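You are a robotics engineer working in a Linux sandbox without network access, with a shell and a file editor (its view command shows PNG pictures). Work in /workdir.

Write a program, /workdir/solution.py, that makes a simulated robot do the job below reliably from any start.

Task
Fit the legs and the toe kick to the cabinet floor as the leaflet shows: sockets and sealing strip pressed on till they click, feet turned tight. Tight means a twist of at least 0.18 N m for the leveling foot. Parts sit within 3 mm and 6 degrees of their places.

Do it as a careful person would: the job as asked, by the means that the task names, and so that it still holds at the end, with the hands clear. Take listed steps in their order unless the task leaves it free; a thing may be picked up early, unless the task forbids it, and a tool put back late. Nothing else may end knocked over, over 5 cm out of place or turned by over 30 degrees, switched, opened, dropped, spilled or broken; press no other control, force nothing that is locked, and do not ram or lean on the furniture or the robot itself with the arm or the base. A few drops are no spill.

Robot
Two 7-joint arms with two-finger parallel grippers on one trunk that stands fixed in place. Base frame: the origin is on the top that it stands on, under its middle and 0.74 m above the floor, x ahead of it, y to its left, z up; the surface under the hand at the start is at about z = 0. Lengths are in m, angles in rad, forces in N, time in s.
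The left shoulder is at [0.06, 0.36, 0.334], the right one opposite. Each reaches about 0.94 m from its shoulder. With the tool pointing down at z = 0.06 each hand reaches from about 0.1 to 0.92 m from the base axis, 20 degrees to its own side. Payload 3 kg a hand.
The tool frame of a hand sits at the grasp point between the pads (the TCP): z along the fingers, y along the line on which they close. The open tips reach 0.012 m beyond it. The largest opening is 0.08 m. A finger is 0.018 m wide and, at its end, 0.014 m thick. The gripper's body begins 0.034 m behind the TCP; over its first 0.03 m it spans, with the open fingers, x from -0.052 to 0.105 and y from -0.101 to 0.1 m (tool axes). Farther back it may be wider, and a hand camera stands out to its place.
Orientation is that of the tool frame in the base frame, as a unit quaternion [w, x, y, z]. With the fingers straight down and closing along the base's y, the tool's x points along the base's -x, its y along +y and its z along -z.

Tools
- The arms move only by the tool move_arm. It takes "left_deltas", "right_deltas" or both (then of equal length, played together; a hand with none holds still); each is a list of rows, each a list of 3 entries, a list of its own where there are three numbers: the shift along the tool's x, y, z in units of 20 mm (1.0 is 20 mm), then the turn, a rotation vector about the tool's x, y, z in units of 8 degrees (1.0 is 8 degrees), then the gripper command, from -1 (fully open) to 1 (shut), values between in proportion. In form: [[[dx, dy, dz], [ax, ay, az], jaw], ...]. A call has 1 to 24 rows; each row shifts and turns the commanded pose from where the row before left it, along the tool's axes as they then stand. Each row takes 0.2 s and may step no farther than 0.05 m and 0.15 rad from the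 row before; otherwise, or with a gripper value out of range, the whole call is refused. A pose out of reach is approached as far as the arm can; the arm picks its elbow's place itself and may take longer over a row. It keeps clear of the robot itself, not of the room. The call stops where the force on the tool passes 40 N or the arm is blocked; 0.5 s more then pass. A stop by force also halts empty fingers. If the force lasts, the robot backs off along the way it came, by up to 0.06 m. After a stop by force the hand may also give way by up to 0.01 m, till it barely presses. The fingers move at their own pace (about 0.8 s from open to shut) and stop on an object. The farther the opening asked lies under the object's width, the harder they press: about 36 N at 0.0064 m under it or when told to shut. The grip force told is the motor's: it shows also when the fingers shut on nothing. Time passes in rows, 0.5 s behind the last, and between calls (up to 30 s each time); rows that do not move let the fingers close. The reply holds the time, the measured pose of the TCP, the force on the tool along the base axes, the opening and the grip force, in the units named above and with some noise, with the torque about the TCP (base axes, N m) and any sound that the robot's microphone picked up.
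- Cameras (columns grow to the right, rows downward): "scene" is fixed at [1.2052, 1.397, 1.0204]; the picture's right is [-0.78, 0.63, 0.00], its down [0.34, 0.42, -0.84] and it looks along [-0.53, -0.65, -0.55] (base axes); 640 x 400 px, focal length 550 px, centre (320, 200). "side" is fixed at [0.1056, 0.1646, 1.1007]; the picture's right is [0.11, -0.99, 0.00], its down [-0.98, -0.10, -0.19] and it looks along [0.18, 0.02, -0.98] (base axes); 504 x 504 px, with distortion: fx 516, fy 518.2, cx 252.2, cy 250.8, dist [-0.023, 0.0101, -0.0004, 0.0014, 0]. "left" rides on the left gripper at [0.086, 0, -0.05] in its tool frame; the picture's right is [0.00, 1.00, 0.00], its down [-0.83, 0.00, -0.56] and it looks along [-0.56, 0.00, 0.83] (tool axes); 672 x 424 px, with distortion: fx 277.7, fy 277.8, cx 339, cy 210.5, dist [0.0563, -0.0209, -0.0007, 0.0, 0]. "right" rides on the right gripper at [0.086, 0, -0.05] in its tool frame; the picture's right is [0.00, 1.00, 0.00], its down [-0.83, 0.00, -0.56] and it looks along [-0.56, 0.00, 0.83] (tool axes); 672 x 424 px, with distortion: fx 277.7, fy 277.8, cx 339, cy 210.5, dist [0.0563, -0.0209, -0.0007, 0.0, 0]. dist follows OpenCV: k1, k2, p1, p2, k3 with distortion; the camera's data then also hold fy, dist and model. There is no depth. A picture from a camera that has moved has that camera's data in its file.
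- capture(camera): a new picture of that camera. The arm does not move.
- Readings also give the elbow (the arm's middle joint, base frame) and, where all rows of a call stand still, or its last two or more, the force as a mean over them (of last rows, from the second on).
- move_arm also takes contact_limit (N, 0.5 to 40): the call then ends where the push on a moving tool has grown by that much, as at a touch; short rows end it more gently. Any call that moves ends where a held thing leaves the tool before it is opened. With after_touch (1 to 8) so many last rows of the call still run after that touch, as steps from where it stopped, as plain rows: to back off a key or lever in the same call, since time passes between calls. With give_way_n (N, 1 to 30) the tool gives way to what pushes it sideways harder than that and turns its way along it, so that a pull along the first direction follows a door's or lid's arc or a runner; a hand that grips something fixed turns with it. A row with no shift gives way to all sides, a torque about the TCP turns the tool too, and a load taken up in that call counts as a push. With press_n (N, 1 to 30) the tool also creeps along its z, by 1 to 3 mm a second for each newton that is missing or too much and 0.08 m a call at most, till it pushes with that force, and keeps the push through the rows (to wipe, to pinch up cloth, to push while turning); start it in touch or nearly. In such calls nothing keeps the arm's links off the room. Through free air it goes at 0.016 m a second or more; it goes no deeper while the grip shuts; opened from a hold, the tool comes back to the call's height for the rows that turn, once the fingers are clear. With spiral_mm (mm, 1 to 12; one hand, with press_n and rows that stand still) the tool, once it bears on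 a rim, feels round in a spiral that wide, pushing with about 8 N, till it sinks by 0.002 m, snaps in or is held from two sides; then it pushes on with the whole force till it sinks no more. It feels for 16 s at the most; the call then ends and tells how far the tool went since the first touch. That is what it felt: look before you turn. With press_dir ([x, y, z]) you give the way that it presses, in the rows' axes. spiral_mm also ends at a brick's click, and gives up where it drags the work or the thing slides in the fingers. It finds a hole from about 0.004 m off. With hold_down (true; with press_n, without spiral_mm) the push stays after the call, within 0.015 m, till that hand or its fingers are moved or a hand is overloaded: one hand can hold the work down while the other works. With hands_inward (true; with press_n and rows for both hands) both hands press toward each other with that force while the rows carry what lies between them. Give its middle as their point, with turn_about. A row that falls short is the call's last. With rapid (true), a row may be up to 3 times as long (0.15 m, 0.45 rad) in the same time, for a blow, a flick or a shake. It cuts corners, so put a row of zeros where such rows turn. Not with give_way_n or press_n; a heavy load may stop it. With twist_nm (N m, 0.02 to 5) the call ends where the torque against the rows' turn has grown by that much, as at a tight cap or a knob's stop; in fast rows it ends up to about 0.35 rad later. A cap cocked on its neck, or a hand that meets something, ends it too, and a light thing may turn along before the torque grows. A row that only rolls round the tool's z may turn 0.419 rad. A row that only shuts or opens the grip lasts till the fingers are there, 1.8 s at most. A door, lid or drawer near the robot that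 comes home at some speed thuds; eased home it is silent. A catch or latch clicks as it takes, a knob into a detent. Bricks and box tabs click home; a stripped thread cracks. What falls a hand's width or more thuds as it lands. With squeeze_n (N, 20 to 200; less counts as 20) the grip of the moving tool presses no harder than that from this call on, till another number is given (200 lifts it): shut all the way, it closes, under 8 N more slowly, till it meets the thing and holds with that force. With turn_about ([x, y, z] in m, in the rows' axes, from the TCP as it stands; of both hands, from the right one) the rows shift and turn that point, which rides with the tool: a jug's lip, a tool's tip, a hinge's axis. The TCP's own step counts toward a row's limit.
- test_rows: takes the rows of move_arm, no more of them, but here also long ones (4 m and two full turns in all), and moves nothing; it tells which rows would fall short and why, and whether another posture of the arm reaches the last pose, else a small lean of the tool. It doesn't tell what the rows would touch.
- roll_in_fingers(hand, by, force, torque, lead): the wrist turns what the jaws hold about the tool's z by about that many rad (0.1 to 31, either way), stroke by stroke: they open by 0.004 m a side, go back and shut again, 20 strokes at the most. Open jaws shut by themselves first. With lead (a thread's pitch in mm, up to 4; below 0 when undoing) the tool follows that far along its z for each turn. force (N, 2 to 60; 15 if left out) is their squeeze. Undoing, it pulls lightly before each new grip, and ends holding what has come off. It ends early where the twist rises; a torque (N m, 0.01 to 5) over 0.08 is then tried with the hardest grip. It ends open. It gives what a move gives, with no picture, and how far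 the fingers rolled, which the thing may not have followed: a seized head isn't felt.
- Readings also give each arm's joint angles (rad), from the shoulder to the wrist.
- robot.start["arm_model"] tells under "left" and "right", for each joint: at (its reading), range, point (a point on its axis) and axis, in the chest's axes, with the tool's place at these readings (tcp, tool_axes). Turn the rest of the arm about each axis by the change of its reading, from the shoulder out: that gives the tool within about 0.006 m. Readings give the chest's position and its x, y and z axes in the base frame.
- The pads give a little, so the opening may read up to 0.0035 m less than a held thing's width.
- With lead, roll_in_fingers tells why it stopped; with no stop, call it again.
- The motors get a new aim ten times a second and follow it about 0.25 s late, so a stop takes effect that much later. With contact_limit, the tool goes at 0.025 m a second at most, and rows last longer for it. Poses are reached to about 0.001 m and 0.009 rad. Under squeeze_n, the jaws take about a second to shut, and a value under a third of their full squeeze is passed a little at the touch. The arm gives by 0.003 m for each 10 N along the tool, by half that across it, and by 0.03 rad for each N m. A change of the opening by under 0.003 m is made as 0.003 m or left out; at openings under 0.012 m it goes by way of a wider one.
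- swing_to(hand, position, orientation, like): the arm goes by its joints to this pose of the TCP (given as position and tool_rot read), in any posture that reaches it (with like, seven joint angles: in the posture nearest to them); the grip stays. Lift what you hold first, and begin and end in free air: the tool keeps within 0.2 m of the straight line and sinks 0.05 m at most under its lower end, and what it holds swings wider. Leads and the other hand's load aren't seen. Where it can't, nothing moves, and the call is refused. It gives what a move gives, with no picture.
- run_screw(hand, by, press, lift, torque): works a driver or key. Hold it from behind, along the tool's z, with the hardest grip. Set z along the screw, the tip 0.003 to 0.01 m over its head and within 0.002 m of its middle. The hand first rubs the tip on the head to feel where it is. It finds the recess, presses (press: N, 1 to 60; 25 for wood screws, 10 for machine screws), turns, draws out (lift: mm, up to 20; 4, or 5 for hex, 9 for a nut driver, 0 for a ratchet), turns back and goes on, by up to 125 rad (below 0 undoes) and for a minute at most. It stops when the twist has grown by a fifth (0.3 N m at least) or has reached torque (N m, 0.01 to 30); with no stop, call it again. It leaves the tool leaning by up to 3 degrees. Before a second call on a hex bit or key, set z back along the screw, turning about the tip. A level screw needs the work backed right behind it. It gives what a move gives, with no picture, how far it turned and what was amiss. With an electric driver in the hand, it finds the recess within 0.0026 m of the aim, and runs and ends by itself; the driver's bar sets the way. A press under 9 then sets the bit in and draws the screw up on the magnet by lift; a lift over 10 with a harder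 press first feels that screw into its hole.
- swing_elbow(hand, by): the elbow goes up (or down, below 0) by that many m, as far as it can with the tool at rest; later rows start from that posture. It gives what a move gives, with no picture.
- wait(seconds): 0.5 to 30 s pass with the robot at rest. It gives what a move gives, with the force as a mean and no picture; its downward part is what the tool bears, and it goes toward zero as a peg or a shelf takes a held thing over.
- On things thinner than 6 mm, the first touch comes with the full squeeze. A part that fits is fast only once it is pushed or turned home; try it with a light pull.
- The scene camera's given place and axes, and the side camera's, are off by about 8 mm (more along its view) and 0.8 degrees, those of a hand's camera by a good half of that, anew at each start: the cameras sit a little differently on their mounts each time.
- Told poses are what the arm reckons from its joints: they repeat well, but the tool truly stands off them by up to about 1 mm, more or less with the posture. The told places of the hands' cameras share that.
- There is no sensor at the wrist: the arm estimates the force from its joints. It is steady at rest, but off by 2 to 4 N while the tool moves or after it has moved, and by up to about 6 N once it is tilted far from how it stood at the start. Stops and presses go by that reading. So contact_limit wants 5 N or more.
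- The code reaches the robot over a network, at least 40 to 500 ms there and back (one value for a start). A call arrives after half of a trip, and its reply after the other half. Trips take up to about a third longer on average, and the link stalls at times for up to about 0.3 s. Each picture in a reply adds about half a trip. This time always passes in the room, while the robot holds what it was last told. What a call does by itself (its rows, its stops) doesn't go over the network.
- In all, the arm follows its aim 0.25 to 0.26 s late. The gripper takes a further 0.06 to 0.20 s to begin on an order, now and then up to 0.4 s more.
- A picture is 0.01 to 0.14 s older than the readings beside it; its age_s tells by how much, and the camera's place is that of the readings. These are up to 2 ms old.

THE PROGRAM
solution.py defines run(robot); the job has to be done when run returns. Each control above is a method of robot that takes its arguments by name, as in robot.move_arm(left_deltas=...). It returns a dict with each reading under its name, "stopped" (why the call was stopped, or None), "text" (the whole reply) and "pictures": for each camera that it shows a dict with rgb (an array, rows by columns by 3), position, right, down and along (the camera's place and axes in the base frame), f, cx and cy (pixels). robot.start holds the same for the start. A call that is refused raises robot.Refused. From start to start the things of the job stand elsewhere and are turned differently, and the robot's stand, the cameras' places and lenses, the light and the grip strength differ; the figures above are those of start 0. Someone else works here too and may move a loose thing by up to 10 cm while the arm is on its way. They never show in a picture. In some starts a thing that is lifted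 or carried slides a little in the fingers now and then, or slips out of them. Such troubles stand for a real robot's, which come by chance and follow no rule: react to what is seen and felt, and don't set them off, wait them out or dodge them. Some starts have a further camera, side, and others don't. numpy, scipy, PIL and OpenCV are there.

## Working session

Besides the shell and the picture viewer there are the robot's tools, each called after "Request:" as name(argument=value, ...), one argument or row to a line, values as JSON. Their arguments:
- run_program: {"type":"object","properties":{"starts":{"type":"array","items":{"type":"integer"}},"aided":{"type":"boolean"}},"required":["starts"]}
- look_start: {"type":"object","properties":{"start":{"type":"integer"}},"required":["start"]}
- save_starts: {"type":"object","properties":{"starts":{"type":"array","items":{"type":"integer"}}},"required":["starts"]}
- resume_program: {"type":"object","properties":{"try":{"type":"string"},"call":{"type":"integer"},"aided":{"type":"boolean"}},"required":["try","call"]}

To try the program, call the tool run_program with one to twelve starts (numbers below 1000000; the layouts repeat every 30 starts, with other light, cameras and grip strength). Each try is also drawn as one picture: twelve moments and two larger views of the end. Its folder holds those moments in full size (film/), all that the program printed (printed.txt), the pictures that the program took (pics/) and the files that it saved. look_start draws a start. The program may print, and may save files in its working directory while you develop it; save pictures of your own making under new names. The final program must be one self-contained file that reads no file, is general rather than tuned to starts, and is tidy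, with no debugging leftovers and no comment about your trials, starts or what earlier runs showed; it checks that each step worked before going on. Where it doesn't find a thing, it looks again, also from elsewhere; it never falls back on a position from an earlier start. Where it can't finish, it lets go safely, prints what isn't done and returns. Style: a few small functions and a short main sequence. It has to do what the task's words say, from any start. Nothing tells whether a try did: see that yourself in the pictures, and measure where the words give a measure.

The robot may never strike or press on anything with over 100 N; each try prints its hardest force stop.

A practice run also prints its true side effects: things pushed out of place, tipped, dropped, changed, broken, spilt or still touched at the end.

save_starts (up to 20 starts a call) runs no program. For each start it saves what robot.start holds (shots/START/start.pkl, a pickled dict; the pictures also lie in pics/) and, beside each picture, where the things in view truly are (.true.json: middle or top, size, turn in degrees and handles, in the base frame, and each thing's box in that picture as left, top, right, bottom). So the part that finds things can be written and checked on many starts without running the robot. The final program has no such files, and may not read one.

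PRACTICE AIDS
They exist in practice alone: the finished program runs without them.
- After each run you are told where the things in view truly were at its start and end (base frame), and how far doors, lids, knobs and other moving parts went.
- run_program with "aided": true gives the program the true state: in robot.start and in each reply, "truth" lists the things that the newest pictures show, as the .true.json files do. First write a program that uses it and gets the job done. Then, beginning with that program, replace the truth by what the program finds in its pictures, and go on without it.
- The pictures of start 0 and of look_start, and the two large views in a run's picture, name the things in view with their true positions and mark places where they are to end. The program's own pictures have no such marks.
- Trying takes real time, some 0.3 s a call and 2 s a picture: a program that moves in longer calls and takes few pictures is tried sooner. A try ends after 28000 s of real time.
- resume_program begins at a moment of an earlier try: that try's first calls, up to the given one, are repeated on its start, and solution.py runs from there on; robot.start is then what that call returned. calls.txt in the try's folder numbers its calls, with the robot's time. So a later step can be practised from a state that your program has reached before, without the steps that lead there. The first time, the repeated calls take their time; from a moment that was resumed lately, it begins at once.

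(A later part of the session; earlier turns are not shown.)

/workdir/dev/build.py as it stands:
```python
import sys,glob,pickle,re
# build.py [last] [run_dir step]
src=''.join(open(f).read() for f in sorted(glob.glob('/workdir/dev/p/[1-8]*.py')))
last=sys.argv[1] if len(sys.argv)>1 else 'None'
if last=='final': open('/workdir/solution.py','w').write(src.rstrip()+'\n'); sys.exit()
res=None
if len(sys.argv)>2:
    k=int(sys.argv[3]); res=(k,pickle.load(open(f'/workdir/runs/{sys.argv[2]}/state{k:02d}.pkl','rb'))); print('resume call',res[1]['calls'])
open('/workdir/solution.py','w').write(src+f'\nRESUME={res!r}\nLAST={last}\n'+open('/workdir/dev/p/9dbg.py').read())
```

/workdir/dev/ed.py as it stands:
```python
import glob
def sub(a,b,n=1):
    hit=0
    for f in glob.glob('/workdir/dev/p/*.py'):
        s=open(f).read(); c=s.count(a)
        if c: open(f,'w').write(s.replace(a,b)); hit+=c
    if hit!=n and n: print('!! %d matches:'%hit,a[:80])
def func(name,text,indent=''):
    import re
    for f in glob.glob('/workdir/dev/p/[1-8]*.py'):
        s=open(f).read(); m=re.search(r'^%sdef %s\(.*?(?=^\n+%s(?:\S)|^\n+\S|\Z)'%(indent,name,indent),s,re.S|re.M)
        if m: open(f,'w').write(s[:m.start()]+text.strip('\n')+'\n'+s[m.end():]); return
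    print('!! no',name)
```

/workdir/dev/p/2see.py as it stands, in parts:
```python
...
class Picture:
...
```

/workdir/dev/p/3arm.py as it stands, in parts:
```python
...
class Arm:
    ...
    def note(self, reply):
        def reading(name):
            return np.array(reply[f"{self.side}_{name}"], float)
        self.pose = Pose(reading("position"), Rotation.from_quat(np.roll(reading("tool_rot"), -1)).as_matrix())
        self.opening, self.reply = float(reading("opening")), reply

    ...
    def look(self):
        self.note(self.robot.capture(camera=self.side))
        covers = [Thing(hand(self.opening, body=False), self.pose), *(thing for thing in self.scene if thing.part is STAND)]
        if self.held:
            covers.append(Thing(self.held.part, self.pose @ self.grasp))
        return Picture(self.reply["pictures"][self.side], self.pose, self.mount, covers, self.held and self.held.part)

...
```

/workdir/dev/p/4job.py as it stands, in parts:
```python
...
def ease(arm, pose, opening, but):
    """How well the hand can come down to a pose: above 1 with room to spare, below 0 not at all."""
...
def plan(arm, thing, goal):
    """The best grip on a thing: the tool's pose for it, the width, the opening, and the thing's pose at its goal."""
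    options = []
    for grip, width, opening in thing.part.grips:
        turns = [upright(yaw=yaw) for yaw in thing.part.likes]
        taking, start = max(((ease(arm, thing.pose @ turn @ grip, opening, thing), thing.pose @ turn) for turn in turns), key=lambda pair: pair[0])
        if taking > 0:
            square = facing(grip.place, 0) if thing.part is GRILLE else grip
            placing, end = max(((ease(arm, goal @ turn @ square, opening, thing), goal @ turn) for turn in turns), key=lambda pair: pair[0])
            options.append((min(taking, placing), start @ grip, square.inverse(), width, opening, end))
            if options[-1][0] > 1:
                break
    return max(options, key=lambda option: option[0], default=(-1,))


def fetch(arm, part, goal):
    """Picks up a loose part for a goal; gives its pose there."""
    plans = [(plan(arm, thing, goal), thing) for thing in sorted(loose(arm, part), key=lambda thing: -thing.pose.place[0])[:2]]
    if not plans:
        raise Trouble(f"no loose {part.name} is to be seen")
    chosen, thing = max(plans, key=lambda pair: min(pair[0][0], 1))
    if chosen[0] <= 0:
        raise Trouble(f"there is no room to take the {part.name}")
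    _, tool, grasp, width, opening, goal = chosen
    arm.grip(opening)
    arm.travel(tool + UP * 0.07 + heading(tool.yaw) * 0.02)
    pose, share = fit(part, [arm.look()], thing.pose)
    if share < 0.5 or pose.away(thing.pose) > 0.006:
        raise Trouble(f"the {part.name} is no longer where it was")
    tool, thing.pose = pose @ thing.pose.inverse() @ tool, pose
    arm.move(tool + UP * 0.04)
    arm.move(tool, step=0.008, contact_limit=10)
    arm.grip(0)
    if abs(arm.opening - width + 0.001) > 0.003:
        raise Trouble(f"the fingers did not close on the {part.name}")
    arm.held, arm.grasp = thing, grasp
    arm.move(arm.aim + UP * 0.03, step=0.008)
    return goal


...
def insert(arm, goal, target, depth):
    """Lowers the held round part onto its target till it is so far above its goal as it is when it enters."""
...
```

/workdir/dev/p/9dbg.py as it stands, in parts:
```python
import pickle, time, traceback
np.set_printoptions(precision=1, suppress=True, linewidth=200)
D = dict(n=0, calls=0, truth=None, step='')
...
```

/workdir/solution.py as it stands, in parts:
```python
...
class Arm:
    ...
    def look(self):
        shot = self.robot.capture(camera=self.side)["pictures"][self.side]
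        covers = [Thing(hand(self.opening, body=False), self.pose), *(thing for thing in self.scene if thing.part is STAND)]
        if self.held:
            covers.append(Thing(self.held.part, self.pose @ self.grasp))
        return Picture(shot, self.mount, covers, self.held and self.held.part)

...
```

```bash
cd /workdir/dev; cat > /tmp/e.py <<'EOF'
import sys; sys.path.insert(0,'/workdir/dev')
from ed import *
sub("ease(arm, goal @ turn @ square, opening, thing), goal @ turn)","ease(arm, goal @ turn @ square, width + 0.01, thing), goal @ turn)")
sub("default=(-1,))","default=(-math.inf,))")
sub("    if chosen[0] <= 0:\n","    if len(chosen) == 1:\n")
EOF
python3 /tmp/e.py; python3 build.py None
```

```text
(no output)
```

Request:
run_program(
  starts=[3,0,14,7],
  aided=true,
)

```text
start 3: the program crashed; ended at 12 s after 7 calls; force stops 0; side effects: none; picture: runs/053_start3/film.png
truly, at the start (base frame, m): leg tube middle [0.26, 0.54, 0.038], turned 0.0 degrees; leg tube middle [0.325, 0.54, 0.038], turned 0.0 degrees; leg tube middle [0.39, 0.54, 0.038], turned 0.0 degrees; leg tube middle [0.455, 0.54, 0.038], turned 0.0 degrees; toe kick clip middle [0.169, 0.543, 0.012], turned -76.0 degrees; toe kick clip middle [0.361, 0.602, 0.012], turned -90.0 degrees; toe kick middle [0.38, -0.146, 0.046], turned -180.0 degrees; vent grille middle [0.564, 0.597, 0.025], turned 6.0 degrees; leg socket middle [0.26, 0.46, 0.023], turned 0.0 degrees; leveling foot middle [0.255, -0.06, 0.022], turned 0.0 degrees; leg socket middle [0.325, 0.46, 0.023], turned 0.0 degrees; leveling foot middle [0.332, -0.06, 0.022], turned 0.0 degrees; leg socket middle [0.39, 0.46, 0.023], turned 0.0 degrees; leveling foot middle [0.409, -0.06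, 0.022], turned 0.0 degrees; leg socket middle [0.455, 0.46, 0.023], turned 0.0 degrees; leveling foot middle [0.486, -0.06, 0.022], turned 0.0 degrees
truly, at the end (base frame, m): leg tube middle [0.26, 0.54, 0.038], turned 0.0 degrees; leg tube middle [0.325, 0.54, 0.038], turned 0.0 degrees; leg tube middle [0.39, 0.54, 0.038], turned 0.0 degrees; leg tube middle [0.455, 0.54, 0.038], turned 0.0 degrees; toe kick clip middle [0.169, 0.543, 0.012], turned -76.0 degrees; toe kick clip middle [0.361, 0.602, 0.012], turned -90.0 degrees; toe kick middle [0.38, -0.146, 0.046], turned -180.0 degrees; vent grille middle [0.564, 0.597, 0.025], turned 6.0 degrees; leg socket middle [0.26, 0.46, 0.023], turned 0.0 degrees; leveling foot middle [0.255, -0.06, 0.022], turned 0.0 degrees; leg socket middle [0.325, 0.46, 0.023], turned 0.0 degrees; leveling foot middle [0.332, -0.06, 0.022], turned 0.0 degrees; leg socket middle [0.39, 0.46, 0.023], turned 0.0 degrees; leveling foot middle [0.409, -0.06, 0.022], turned 0.0 degrees; leg socket middle [0.455, 0.46, 0.023], turned 0.0 degrees; leveling foot middle [0.486, -0.06, 0.022], turned 0.0 degrees
^^
  File "solution.py", line 305, in note
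    self.pose = Pose(reading("position"), Rotation.from_quat(np.roll(reading("tool_rot"), -1)).as_matrix())
                     ~~~~~~~^^^^^^^^^^^^
  File "solution.py", line 304, in reading
    return np.array(reply[f"{self.side}_{name}"], float)
                    ~~~~~^^^^^^^^^^^^^^^^^^^^^^^
KeyError: 'right_position'

Traceback (most recent call last):
  File "solution.py", line 810, in run
    try: step(*args)
         ~~~~^^^^^^^
  File "solution.py", line 728, in lay_out
    find_floor(arm)
    ~~~~~~~~~~^^^^^
  File "solution.py", line 774, in g
    r = f(*a, **k); after(r, *a, **k); return r
  File "solution.py", line 444, in find_floor
    wide = arm.view(point, 0.46, yaw, 15)
  File "solution.py", line 426, in view
    return self.look()
           ~~~~~~~~~^^
  File "solution.py", line 774, in g
    r = f(*a, **k); after(r, *a, **k); return r
  File "solution.py", line 416, in look
    self.note(self.robot.capture(camera=self.side))
    ~~~~~~~~~^^^^^^^^^^^^^^^^^^^^^^^^^^^^^^^^^^^^^^
  File "solution.py", line 305, in note
    self.pose = Pose(reading("position"), Rotation.from_quat(np.roll(reading("tool_rot"), -1)).as_matrix())
                     ~~~~~~~^^^^^^^^^^^^
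  File "solution.py", line 304, in reading
    return np.array(reply[f"{self.side}_{name}"], float)
                    ~~~~~^^^^^^^^^^^^^^^^^^^^^^^
KeyError: 'right_position'

During handling of the above exception, another exception occurred:

Traceback (most recent call last):
  File "solution.py", line 813, in run
    for a in (L, R): a.look(); print(ps(a.pose), a.opening, a.reply[a.side + '_joint angles'])
                     ~~~~~~^^
  File "solution.py", line 774, in g
    r = f(*a, **k); after(r, *a, **k); return r
  File "solution.py", line 416, in look
    self.note(self.robot.capture(camera=self.side))
    ~~~~~~~~~^^^^^^^^^^^^^^^^^^^^^^^^^^^^^^^^^^^^^^
  File "solution.py", line 305, in note
    self.pose = Pose(reading("position"), Rotation.from_quat(np.roll(reading("tool_rot"), -1)).as_matrix())
                     ~~~~~~~^^^^^^^^^^^^
  File "solution.py", line 304, in reading
    return np.array(reply[f"{self.side}_{name}"], float)
                    ~~~~~^^^^^^^^^^^^^^^^^^^^^^^
KeyError: 'left_position'

start 0: the program crashed; ended at 14 s after 7 calls; force stops 0; side effects: none; picture: runs/053_start0/film.png
truly, at the start (base frame, m): leg tube middle [0.26, 0.54, 0.038], turned 0.0 degrees; leg tube middle [0.325, 0.54, 0.038], turned 0.0 degrees; leg tube middle [0.39, 0.54, 0.038], turned 0.0 degrees; leg tube middle [0.455, 0.54, 0.038], turned 0.0 degrees; toe kick clip middle [0.313, 0.615, 0.012], turned -90.0 degrees; toe kick clip middle [0.437, 0.611, 0.012], turned -78.0 degrees; toe kick middle [0.38, -0.146, 0.046], turned -180.0 degrees; vent grille middle [0.597, 0.553, 0.025], turned 0.0 degrees; leg socket middle [0.26, 0.46, 0.023], turned 0.0 degrees; leveling foot middle [0.255, -0.06, 0.022], turned 0.0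 degrees; leg socket middle [0.325, 0.46, 0.023], turned 0.0 degrees; leveling foot middle [0.332, -0.06, 0.022], turned 0.0 degrees; leg socket middle [0.39, 0.46, 0.023], turned 0.0 degrees; leveling foot middle [0.409, -0.06, 0.022], turned 0.0 degrees; leg socket middle [0.455, 0.46, 0.023], turned 0.0 degrees; leveling foot middle [0.486, -0.06, 0.022], turned 0.0 degrees
truly, at the end (base frame, m): leg tube middle [0.26, 0.54, 0.038], turned 0.0 degrees; leg tube middle [0.325, 0.54, 0.038], turned 0.0 degrees; leg tube middle [0.39, 0.54, 0.038], turned 0.0 degrees; leg tube middle [0.455, 0.54, 0.038], turned 0.0 degrees; toe kick clip middle [0.313, 0.615, 0.012], turned -90.0 degrees; toe kick clip middle [0.437, 0.611, 0.012], turned -78.0 degrees; toe kick middle [0.38, -0.146, 0.046], turned -180.0 degrees; vent grille middle [0.597, 0.553, 0.025], turned 0.0 degrees; leg socket middle [0.26, 0.46, 0.023], turned 0.0 degrees; leveling foot middle [0.255, -0.06, 0.022], turned 0.0 degrees; leg socket middle [0.325, 0.46, 0.023], turned 0.0 degrees; leveling foot middle [0.332, -0.06, 0.022], turned 0.0 degrees; leg socket middle [0.39, 0.46, 0.023], turned 0.0 degrees; leveling foot middle [0.409, -0.06, 0.022], turned 0.0 degrees; leg socket middle [0.455, 0.46, 0.023], turned 0.0 degrees; leveling foot middle [0.486, -0.06, 0.022], turned 0.0 degrees
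^^
  File "solution.py", line 305, in note
    self.pose = Pose(reading("position"), Rotation.from_quat(np.roll(reading("tool_rot"), -1)).as_matrix())
                     ~~~~~~~^^^^^^^^^^^^
  File "solution.py", line 304, in reading
    return np.array(reply[f"{self.side}_{name}"], float)
                    ~~~~~^^^^^^^^^^^^^^^^^^^^^^^
KeyError: 'right_position'

Traceback (most recent call last):
  File "solution.py", line 810, in run
    try: step(*args)
         ~~~~^^^^^^^
  File "solution.py", line 728, in lay_out
    find_floor(arm)
    ~~~~~~~~~~^^^^^
  File "solution.py", line 774, in g
    r = f(*a, **k); after(r, *a, **k); return r
  File "solution.py", line 444, in find_floor
    wide = arm.view(point, 0.46, yaw, 15)
  File "solution.py", line 426, in view
    return self.look()
           ~~~~~~~~~^^
  File "solution.py", line 774, in g
    r = f(*a, **k); after(r, *a, **k); return r
  File "solution.py", line 416, in look
    self.note(self.robot.capture(camera=self.side))
    ~~~~~~~~~^^^^^^^^^^^^^^^^^^^^^^^^^^^^^^^^^^^^^^
  File "solution.py", line 305, in note
    self.pose = Pose(reading("position"), Rotation.from_quat(np.roll(reading("tool_rot"), -1)).as_matrix())
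                     ~~~~~~~^^^^^^^^^^^^
  File "solution.py", line 304, in reading
    return np.array(reply[f"{self.side}_{name}"], float)
                    ~~~~~^^^^^^^^^^^^^^^^^^^^^^^
KeyError: 'right_position'

During handling of the above exception, another exception occurred:

Traceback (most recent call last):
  File "solution.py", line 813, in run
    for a in (L, R): a.look(); print(ps(a.pose), a.opening, a.reply[a.side + '_joint angles'])
                     ~~~~~~^^
  File "solution.py", line 774, in g
    r = f(*a, **k); after(r, *a, **k); return r
  File "solution.py", line 416, in look
    self.note(self.robot.capture(camera=self.side))
    ~~~~~~~~~^^^^^^^^^^^^^^^^^^^^^^^^^^^^^^^^^^^^^^
  File "solution.py", line 305, in note
    self.pose = Pose(reading("position"), Rotation.from_quat(np.roll(reading("tool_rot"), -1)).as_matrix())
                     ~~~~~~~^^^^^^^^^^^^
  File "solution.py", line 304, in reading
    return np.array(reply[f"{self.side}_{name}"], float)
                    ~~~~~^^^^^^^^^^^^^^^^^^^^^^^
KeyError: 'left_position'

start 14: the program crashed; ended at 13 s after 7 calls; force stops 0; side effects: none; picture: runs/053_start14/film.png
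truly, at the start (base frame, m): leg tube middle [0.26, 0.54, 0.038], turned 0.0 degrees; leg tube middle [0.325, 0.54, 0.038], turned 0.0 degrees; leg tube middle [0.39, 0.54, 0.038], turned 0.0 degrees; leg tube middle [0.455, 0.54, 0.038], turned 0.0 degrees; toe kick clip middle [0.265, 0.615, 0.012], turned -84.0 degrees; toe kick clip middle [0.341, 0.626, 0.012], turned -79.0 degrees; toe kick middle [0.38, -0.146, 0.046], turned -180.0 degrees; vent grille middle [0.591, 0.566, 0.025], turned 22.0 degrees; leg socket middle [0.26, 0.46, 0.023], turned 0.0 degrees; leveling foot middle [0.255, -0.06, 0.022], turned 0.0 degrees; leg socket middle [0.325, 0.46, 0.023], turned 0.0 degrees; leveling foot middle [0.332, -0.06, 0.022], turned 0.0 degrees; leg socket middle [0.39, 0.46, 0.023], turned 0.0 degrees; leveling foot middle [0.409, -0.06, 0.022], turned 0.0 degrees; leg socket middle [0.455, 0.46, 0.023], turned 0.0 degrees; leveling foot middle [0.486, -0.06, 0.022], turned 0.0 degrees
truly, at the end (base frame, m): leg tube middle [0.26, 0.54, 0.038], turned 0.0 degrees; leg tube middle [0.325, 0.54, 0.038], turned 0.0 degrees; leg tube middle [0.39, 0.54, 0.038], turned 0.0 degrees; leg tube middle [0.455, 0.54, 0.038], turned 0.0 degrees; toe kick clip middle [0.265, 0.615, 0.012], turned -84.0 degrees; toe kick clip middle [0.341, 0.626, 0.012], turned -79.0 degrees; toe kick middle [0.38, -0.146, 0.046], turned -180.0 degrees; vent grille middle [0.591, 0.566, 0.025], turned 22.0 degrees; leg socket middle [0.26, 0.46, 0.023], turned 0.0 degrees; leveling foot middle [0.255, -0.06, 0.022], turned 0.0 degrees; leg socket middle [0.325, 0.46, 0.023], turned 0.0 degrees; leveling foot middle [0.332, -0.06, 0.022], turned 0.0 degrees; leg socket middle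 [0.39, 0.46, 0.023], turned 0.0 degrees; leveling foot middle [0.409, -0.06, 0.022], turned 0.0 degrees; leg socket middle [0.455, 0.46, 0.023], turned 0.0 degrees; leveling foot middle [0.486, -0.06, 0.022], turned 0.0 degrees
^^
  File "solution.py", line 305, in note
    self.pose = Pose(reading("position"), Rotation.from_quat(np.roll(reading("tool_rot"), -1)).as_matrix())
                     ~~~~~~~^^^^^^^^^^^^
  File "solution.py", line 304, in reading
    return np.array(reply[f"{self.side}_{name}"], float)
                    ~~~~~^^^^^^^^^^^^^^^^^^^^^^^
KeyError: 'right_position'

Traceback (most recent call last):
  File "solution.py", line 810, in run
    try: step(*args)
         ~~~~^^^^^^^
  File "solution.py", line 728, in lay_out
    find_floor(arm)
    ~~~~~~~~~~^^^^^
  File "solution.py", line 774, in g
    r = f(*a, **k); after(r, *a, **k); return r
  File "solution.py", line 444, in find_floor
    wide = arm.view(point, 0.46, yaw, 15)
  File "solution.py", line 426, in view
    return self.look()
           ~~~~~~~~~^^
  File "solution.py", line 774, in g
    r = f(*a, **k); after(r, *a, **k); return r
  File "solution.py", line 416, in look
    self.note(self.robot.capture(camera=self.side))
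    ~~~~~~~~~^^^^^^^^^^^^^^^^^^^^^^^^^^^^^^^^^^^^^^
  File "solution.py", line 305, in note
    self.pose = Pose(reading("position"), Rotation.from_quat(np.roll(reading("tool_rot"), -1)).as_matrix())
                     ~~~~~~~^^^^^^^^^^^^
  File "solution.py", line 304, in reading
    return np.array(reply[f"{self.side}_{name}"], float)
                    ~~~~~^^^^^^^^^^^^^^^^^^^^^^^
KeyError: 'right_position'

During handling of the above exception, another exception occurred:

Traceback (most recent call last):
  File "solution.py", line 813, in run
    for a in (L, R): a.look(); print(ps(a.pose), a.opening, a.reply[a.side + '_joint angles'])
                     ~~~~~~^^
  File "solution.py", line 774, in g
    r = f(*a, **k); after(r, *a, **k); return r
  File "solution.py", line 416, in look
    self.note(self.robot.capture(camera=self.side))
    ~~~~~~~~~^^^^^^^^^^^^^^^^^^^^^^^^^^^^^^^^^^^^^^
  File "solution.py", line 305, in note
    self.pose = Pose(reading("position"), Rotation.from_quat(np.roll(reading("tool_rot"), -1)).as_matrix())
                     ~~~~~~~^^^^^^^^^^^^
  File "solution.py", line 304, in reading
    return np.array(reply[f"{self.side}_{name}"], float)
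                    ~~~~~^^^^^^^^^^^^^^^^^^^^^^^
KeyError: 'left_position'

start 7: the program crashed; ended at 12 s after 7 calls; force stops 0; side effects: none; picture: runs/053_start7/film.png
truly, at the start (base frame, m): leg tube middle [0.26, 0.54, 0.038], turned 0.0 degrees; leg tube middle [0.325, 0.54, 0.038], turned 0.0 degrees; leg tube middle [0.39, 0.54, 0.038], turned 0.0 degrees; leg tube middle [0.455, 0.54, 0.038], turned 0.0 degrees; toe kick clip middle [0.261, 0.595, 0.012], turned -93.0 degrees; toe kick clip middle [0.448, 0.616, 0.012], turned -109.0 degrees; toe kick middle [0.38, -0.146, 0.046], turned -180.0 degrees; vent grille middle [0.619, 0.537, 0.025], turned 13.0 degrees; leg socket middle [0.26, 0.46, 0.023], turned 0.0 degrees; leveling foot middle [0.255, -0.06, 0.022], turned 0.0 degrees; leg socket middle [0.325, 0.46, 0.023], turned 0.0 degrees; leveling foot middle [0.332, -0.06, 0.022], turned 0.0 degrees; leg socket middle [0.39, 0.46, 0.023], turned 0.0 degrees; leveling foot middle [0.409, -0.06, 0.022], turned 0.0 degrees; leg socket middle [0.455, 0.46, 0.023], turned 0.0 degrees; leveling foot middle [0.486, -0.06, 0.022], turned 0.0 degrees
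truly, at the end (base frame, m): leg tube middle [0.26, 0.54, 0.038], turned 0.0 degrees; leg tube middle [0.325, 0.54, 0.038], turned 0.0 degrees; leg tube middle [0.39, 0.54, 0.038], turned 0.0 degrees; leg tube middle [0.455, 0.54, 0.038], turned 0.0 degrees; toe kick clip middle [0.261, 0.595, 0.012], turned -93.0 degrees; toe kick clip middle [0.448, 0.616, 0.012], turned -109.0 degrees; toe kick middle [0.38, -0.146, 0.046], turned -180.0 degrees; vent grille middle [0.619, 0.537, 0.025], turned 13.0 degrees; leg socket middle [0.26, 0.46, 0.023], turned 0.0 degrees; leveling foot middle [0.255, -0.06, 0.022], turned 0.0 degrees; leg socket middle [0.325, 0.46, 0.023], turned 0.0 degrees; leveling foot middle [0.332, -0.06, 0.022], turned 0.0 degrees; leg socket middle [0.39, 0.46, 0.023], turned 0.0 degrees; leveling foot middle [0.409, -0.06, 0.022], turned 0.0 degrees; leg socket middle [0.455, 0.46, 0.023], turned 0.0 degrees; leveling foot middle [0.486, -0.06, 0.022], turned 0.0 degrees
^^
  File "solution.py", line 305, in note
    self.pose = Pose(reading("position"), Rotation.from_quat(np.roll(reading("tool_rot"), -1)).as_matrix())
                     ~~~~~~~^^^^^^^^^^^^
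  File "solution.py", line 304, in reading
    return np.array(reply[f"{self.side}_{name}"], float)
                    ~~~~~^^^^^^^^^^^^^^^^^^^^^^^
KeyError: 'right_position'

Traceback (most recent call last):
  File "solution.py", line 810, in run
    try: step(*args)
         ~~~~^^^^^^^
  File "solution.py", line 728, in lay_out
    find_floor(arm)
    ~~~~~~~~~~^^^^^
  File "solution.py", line 774, in g
    r = f(*a, **k); after(r, *a, **k); return r
  File "solution.py", line 444, in find_floor
    wide = arm.view(point, 0.46, yaw, 15)
  File "solution.py", line 426, in view
    return self.look()
           ~~~~~~~~~^^
  File "solution.py", line 774, in g
    r = f(*a, **k); after(r, *a, **k); return r
  File "solution.py", line 416, in look
    self.note(self.robot.capture(camera=self.side))
    ~~~~~~~~~^^^^^^^^^^^^^^^^^^^^^^^^^^^^^^^^^^^^^^
  File "solution.py", line 305, in note
    self.pose = Pose(reading("position"), Rotation.from_quat(np.roll(reading("tool_rot"), -1)).as_matrix())
                     ~~~~~~~^^^^^^^^^^^^
  File "solution.py", line 304, in reading
    return np.array(reply[f"{self.side}_{name}"], float)
                    ~~~~~^^^^^^^^^^^^^^^^^^^^^^^
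KeyError: 'right_position'

During handling of the above exception, another exception occurred:

Traceback (most recent call last):
  File "solution.py", line 813, in run
    for a in (L, R): a.look(); print(ps(a.pose), a.opening, a.reply[a.side + '_joint angles'])
                     ~~~~~~^^
  File "solution.py", line 774, in g
    r = f(*a, **k); after(r, *a, **k); return r
  File "solution.py", line 416, in look
    self.note(self.robot.capture(camera=self.side))
    ~~~~~~~~~^^^^^^^^^^^^^^^^^^^^^^^^^^^^^^^^^^^^^^
  File "solution.py", line 305, in note
    self.pose = Pose(reading("position"), Rotation.from_quat(np.roll(reading("tool_rot"), -1)).as_matrix())
                     ~~~~~~~^^^^^^^^^^^^
  File "solution.py", line 304, in reading
    return np.array(reply[f"{self.side}_{name}"], float)
                    ~~~~~^^^^^^^^^^^^^^^^^^^^^^^
KeyError: 'left_position'
```

```bash
cd /workdir/dev; cat > /tmp/e.py <<'EOF'
import sys; sys.path.insert(0,'/workdir/dev')
from ed import *
sub("""        self.note(self.robot.capture(camera=self.side))
""","""        shot = self.robot.capture(camera=self.side)["pictures"][self.side]
""")
sub("return Picture(self.reply[\"pictures\"][self.side], self.pose,","return Picture(shot, self.pose,")
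# keep the debug output in a file, print only a digest
sub("import pickle, time, traceback\n","""import pickle, time, traceback, builtins
def print(*a, loud=False):
    s = ' '.join(map(str, a)); open('log.txt', 'a').write(s + '\\n')
    if loud or s.startswith(('FAILED', 'DONE', 'AGAIN')) or 'again' in s: builtins.print(s[:400])
""")
EOF
python3 /tmp/e.py; python3 build.py None
```

```text
(no output)
```

Request:
run_program(
  starts=[3],
  aided=true,
)

```text
start 3: the program ran to its end; ended at 480 s after 261 calls; force stops 0; side effects: none; picture: runs/054_start3/film.png
truly, at the start (base frame, m): leg tube middle [0.26, 0.54, 0.038], turned 0.0 degrees; leg tube middle [0.325, 0.54, 0.038], turned 0.0 degrees; leg tube middle [0.39, 0.54, 0.038], turned 0.0 degrees; leg tube middle [0.455, 0.54, 0.038], turned 0.0 degrees; toe kick clip middle [0.169, 0.543, 0.012], turned -76.0 degrees; toe kick clip middle [0.361, 0.602, 0.012], turned -90.0 degrees; toe kick middle [0.38, -0.146, 0.046], turned -180.0 degrees; vent grille middle [0.564, 0.597, 0.025], turned 6.0 degrees; leg socket middle [0.26, 0.46, 0.023], turned 0.0 degrees; leveling foot middle [0.255, -0.06, 0.022], turned 0.0 degrees; leg socket middle [0.325, 0.46, 0.023], turned 0.0 degrees; leveling foot middle [0.332, -0.06, 0.022], turned 0.0 degrees; leg socket middle [0.39, 0.46, 0.023], turned 0.0 degrees; leveling foot middle [0.409, -0.06, 0.022], turned 0.0 degrees; leg socket middle [0.455, 0.46, 0.023], turned 0.0 degrees; leveling foot middle [0.486, -0.06, 0.022], turned 0.0 degrees
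truly, at the end (base frame, m): leg tube middle [0.263, 0.295, 0.061], turned -60.0 degrees; leg tube middle [0.423, 0.295, 0.061], turned -45.0 degrees; leg tube middle [0.264, 0.095, 0.061], turned -8.0 degrees; leg tube middle [0.424, 0.095, 0.061], turned -67.0 degrees; toe kick clip middle [0.169, 0.543, 0.012], turned -76.0 degrees; toe kick clip middle [0.453, 0.617, 0.012], turned -86.0 degrees; toe kick middle [0.38, -0.146, 0.046], turned -180.0 degrees; vent grille middle [0.564, 0.597, 0.025], turned 6.0 degrees; leg socket middle [0.263, 0.295, 0.026], turned -67.0 degrees; leveling foot middle [0.255, -0.06, 0.022], turned 0.0 degrees; leg socket middle [0.423, 0.295, 0.026], turned 45.0 degrees; leveling foot middle [0.332, -0.06, 0.022], turned 0.0 degrees; leg socket middle [0.263, 0.095, 0.026], turned -38.0 degrees; leveling foot middle [0.409, -0.06, 0.022], turned 0.0 degrees; leg socket middle [0.423, 0.095, 0.026], turned 37.0 degrees; leveling foot middle [0.486, -0.06, 0.022], turned 0.0 degrees
FAILED 9 fit_clip Trouble('the fingers did not close on the clip') ['run', 'fit_clip', 'fetch']
```

```bash
cd /workdir; cut -c1-190 runs/054_start3/log.txt | grep -v plan
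```

```text
STEP 0 lay_out call 0 real 0 cpu 0
   p7 find_floor leaflet 0.97 d [1.6 2.  0. ] [ 0.   0.  -0.5] -> [529.  256.9   0. ] 6.2 t0.0 
   floor [344.  195.3  18. ] -0.3 t0.0 [ 82.6   1.9 -51.5]
    leaflet [529.  256.9   0. ] 6.2 t0.0
    toe kick [ 381. -150.    0.] 179.6 t0.0
    sealing strip [ 380.1 -215.3   12. ] -0.4 t0.0
    {'foot': 4, 'toe kick': 1, 'sealing strip': 1}
   p17 find_floor leaflet 0.98 d [-5.2 -0.3  0. ] [0.  0.  0.3] -> [526.3 257.7   0. ] 6.4 t0.0 
   floor [341.7 195.   18. ] -0.1 t0.0 [ 96.2   3.  -57.4]
    leaflet [526.3 257.7   0. ] 6.4 t0.0
    clip [350.9 600.9   0. ] -0.5 t0.0
    clip [159.4 539.9   0. ] 13.9 t0.0
    grille [563.  595.8   0. ] 5.8 t0.0
    {'socket': 4, 'tube': 4, 'clip': 2, 'grille': 1}
STEP 1 fit_socket call 48 real 117 cpu 51
   p22 fetch socket 1.00 d [-0.2 -0.   0. ] [0. 0. 0.] -> [454.5 458.6  15. ] -0.0 t0.0 TRUE [0.455, 0.46, 0.023] y0.0 t0 z[0.003, 0.042]
    grip 37.4 33.3
   p23 <genexpr> socket 0.73 d [ 0.5 -0.8  0.5] [0. 0. 0.] -> [387.3  98.6  65.7] 172.7 t0.1 TRUE [0.388, 0.1, 0.073] y38.0 t0 z[0.053, 0.092]
   p23 <genexpr> socket 0.84 d [ 1.  -0.8  0.7] [-0.2  1.1  0. ] -> [387.8  98.7  65.9] 172.7 t1.1 TRUE [0.388, 0.1, 0.073] y38.0 t0 z[0.053, 0.092]
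   p23 offer hole 1.00 d [ 0.7 -0.9  0. ] [0. 0. 0.] -> [422.2  94.   18. ] -0.1 t0.0 
    #71 move_arm ['heard: snap']
    press True off [ 0.1 -0.3  0.3] f [ 0.9 -1.1  2. ]
STEP 2 fit_socket call 74 real 159 cpu 58
   p24 fetch socket 0.98 d [-0.2  0.1  0. ] [0. 0. 0.] -> [389.4 458.7  15. ] -0.0 t0.0 TRUE [0.39, 0.46, 0.023] y0.0 t0 z[0.003, 0.042]
    grip 38.5 32.9
   p25 <genexpr> socket 0.87 d [-0.8 -0.4  0.9] [0. 0. 0.] -> [264.9 129.4  66. ] 82.1 t0.1 TRUE [0.267, 0.13, 0.073] y-38.0 t0 z[0.054, 0.093]
   p25 <genexpr> socket 0.94 d [-0.8 -0.8  1.1] [ 0.   0.9 -0. ] -> [264.8 128.9  66.2] 82.1 t0.8 TRUE [0.267, 0.13, 0.073] y-38.0 t0 z[0.054, 0.093]
   p25 offer hole 1.00 d [-0.4 -0.6  0. ] [0. 0. 0.] -> [261.1  94.7  18. ] -0.1 t0.0 
    #97 move_arm ['heard: snap']
    press True off [ 0.3 -0.1  1.2] f [ 0.8 -1.4 -3.3]
STEP 3 fit_socket call 100 real 217 cpu 69
   p26 fetch socket 0.98 d [0.8 1.3 0. ] [0. 0. 0.] -> [325.1 460.   15. ] -0.0 t0.0 TRUE [0.325, 0.46, 0.023] y0.0 t0 z[0.003, 0.042]
    grip 38.1 33.0
   p27 <genexpr> socket 0.97 d [ 0.3  0.5 -0.1] [0. 0. 0.] -> [456.8 290.8  65. ] -7.5 t0.4 TRUE [0.457, 0.291, 0.072] y45.0 t0 z[0.053, 0.092]
   p27 <genexpr> socket 0.95 d [ 0.2  0.5 -0.1] [0.  0.2 0. ] -> [456.7 290.8  65. ] -7.5 t0.5 TRUE [0.457, 0.291, 0.072] y45.0 t0 z[0.053, 0.092]
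   p27 offer hole 1.00 d [ 0.  -0.2  0. ] [0. 0. 0.] -> [422.  294.7  18. ] -0.1 t0.0 
    #124 move_arm ['heard: snap']
    press True off [0.6 0.1 0.4] f [ 0.8 -1.2 -3.1]
STEP 4 fit_socket call 127 real 286 cpu 83
   p28 fetch socket 0.91 d [0.4 0.6 0. ] [0. 0. 0.] -> [259.4 459.5  15. ] -0.0 t0.0 TRUE [0.26, 0.46, 0.023] y0.0 t0 z[0.003, 0.042]
    grip 38.1 33.1
   p29 <genexpr> socket 0.94 d [-0.4  0.7 -0. ] [0. 0. 0.] -> [295.4 287.   65.4] -15.0 t0.2 TRUE [0.296, 0.287, 0.072] y-67.0 t0 z[0.053, 0.092]
   p29 <genexpr> socket 0.94 d [-0.5  0.8 -0. ] [0.  0.3 0. ] -> [295.3 287.   65.4] -15.0 t0.5 TRUE [0.296, 0.287, 0.072] y-67.0 t0 z[0.053, 0.092]
   p29 offer hole 1.00 d [0.4 0.  0. ] [0. 0. 0.] -> [262.4 295.3  18. ] -0.1 t0.0 
    #151 move_arm ['heard: snap']
    press True off [ 0.1 -0.1  0.4] f [ 1.6 -0.9 -1. ]
STEP 5 fit_tube call 154 real 341 cpu 90
   p30 fetch tube 0.95 d [ 1.2 -0.4  0. ] [0. 0. 0.] -> [455.7 538.7   0. ] -0.0 t0.0 TRUE [0.455, 0.54, 0.038] y0.0 t0 z[0.0, 0.075]
    grip 27.4 33.2
   p31 <genexpr> tube 0.92 d [-1.3  0.3 -0.5] [0. 0. 0.] -> [393.3 115.6  79.3] 142.6 t0.2 TRUE [0.395, 0.116, 0.118] y-67.0 t0 z[0.08, 0.155]
   p31 <genexpr> tube 0.89 d [-1.3  0.5 -0.4] [-0.2 -0.4  0. ] -> [393.4 115.7  79.4] 142.5 t0.3 TRUE [0.395, 0.116, 0.118] y-67.0 t0 z[0.08, 0.155]
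   p31 offer socket 1.00 d [-0.4  0.5  0. ] [0. 0. 0.] -> [421.8  94.5  18. ] 172.4 t0.0 TRUE [0.423, 0.095, 0.026] y37.0 t0 z[0.006, 0.045]
    sink -0.7 off [-0.3 -0.2 -0.7] f [-2.8  0.5  5. ]
STEP 6 fit_tube call 178 real 403 cpu 100
   p32 fetch tube 0.90 d [ 0.8 -1.2  0. ] [0. 0. 0.] -> [390.5 538.    0. ] -0.0 t0.0 TRUE [0.39, 0.54, 0.038] y0.0 t0 z[0.0, 0.075]
    grip 27.0 33.2
   p33 <genexpr> tube 0.84 d [-2.4  0.7 -1.2] [0. 0. 0.] -> [226.5 109.1  79.6] 157.4 t0.0 TRUE [0.229, 0.108, 0.118] y-8.0 t0 z[0.081, 0.156]
   p33 <genexpr> tube 0.88 d [-2.2  0.9 -1.2] [-0.4  0.2 -0. ] -> [226.7 109.3  79.6] 157.4 t0.5 TRUE [0.229, 0.108, 0.118] y-8.0 t0 z[0.081, 0.156]
   p33 offer socket 0.99 d [0.7 0.6 0. ] [0. 0. 0.] -> [261.7  95.3  18. ] 82.4 t0.0 TRUE [0.263, 0.095, 0.026] y-38.0 t0 z[0.007, 0.046]
    sink -1.5 off [-0.5 -0.4 -1.5] f [-3.5  1.6 14.6]
STEP 7 fit_tube call 203 real 485 cpu 113
   p34 fetch tube 0.88 d [-0.4 -0.4  0. ] [0. 0. 0.] -> [324.1 539.    0. ] -0.0 t0.0 TRUE [0.325, 0.54, 0.038] y0.0 t0 z[0.0, 0.075]
    grip 27.4 32.9
   p35 <genexpr> tube 0.71 d [ 0.4  0.6 -0.3] [0. 0. 0.] -> [457.5 290.5  79.9] -7.7 t0.1 TRUE [0.458, 0.291, 0.118] y-45.0 t0 z[0.08, 0.156]
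   p35 <genexpr> tube 0.79 d [ 1.   0.1 -0.2] [-0.3 -0.6 -0. ] -> [458. 290.  80.] -7.7 t0.8 TRUE [0.458, 0.291, 0.118] y-45.0 t0 z[0.08, 0.156]
   p35 offer socket 0.94 d [ 0.3 -0.1  0. ] [0. 0. 0.] -> [422.3 294.6  18. ] -7.6 t0.0 TRUE [0.423, 0.295, 0.026] y45.0 t0 z[0.006, 0.045]
    sink -0.5 off [ 0.   0.2 -0.5] f [-1.5 -0.5  7. ]
STEP 8 fit_tube call 227 real 549 cpu 129
   p36 fetch tube 0.87 d [-0.2 -0.1  0. ] [0. 0. 0.] -> [259.4 539.4   0. ] -0.0 t0.0 TRUE [0.26, 0.54, 0.038] y0.0 t0 z[0.0, 0.075]
    grip 27.0 32.9
   p37 <genexpr> tube 0.88 d [ 0.   0.6 -0.2] [0. 0. 0.] -> [296.  286.2  80.1] -15.0 t0.1 TRUE [0.297, 0.286, 0.118] y-60.0 t0 z[0.08, 0.155]
   p37 <genexpr> tube 0.73 d [-0.   0.4  1.6] [-0.3 -1.3 -0. ] -> [295.9 286.   81.9] -15.0 t1.4 TRUE [0.297, 0.286, 0.118] y-60.0 t0 z[0.08, 0.155]
   p37 offer socket 0.99 d [-0.  -0.1  0. ] [0. 0. 0.] -> [262.3 295.2  18. ] -15.1 t0.0 TRUE [0.263, 0.295, 0.026] y-67.0 t0 z[0.006, 0.045]
    sink -0.1 off [ 0.3  0.3 -0.1] f [-1.5 -0.4  9.4]
STEP 9 fit_clip call 251 real 608 cpu 141
   p38 fetch clip 0.91 d [ 0.3 -0.6  0. ] [0.  0.  0.3] -> [351.2 600.4   0. ] -0.2 t0.0 TRUE [0.361, 0.602, 0.012] y-90.0 t0 z[0.0, 0.023]
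    grip 0.0 25.7
FAILED 9 fit_clip Trouble('the fingers did not close on the clip') ['run', 'fit_clip', 'fetch']
[360.3 600.8  18.9] 89.9 t0.1 0.0 [-0.661, 0.349, -0.007, 2.716, 0.03, 0.079, 0.871]
[ 299.9 -450.4  349.9] -0.1 t0.3 0.0799 [-0.354, -1.011, -0.007, 2.831, -0.002, 1.321, -0.356]
```

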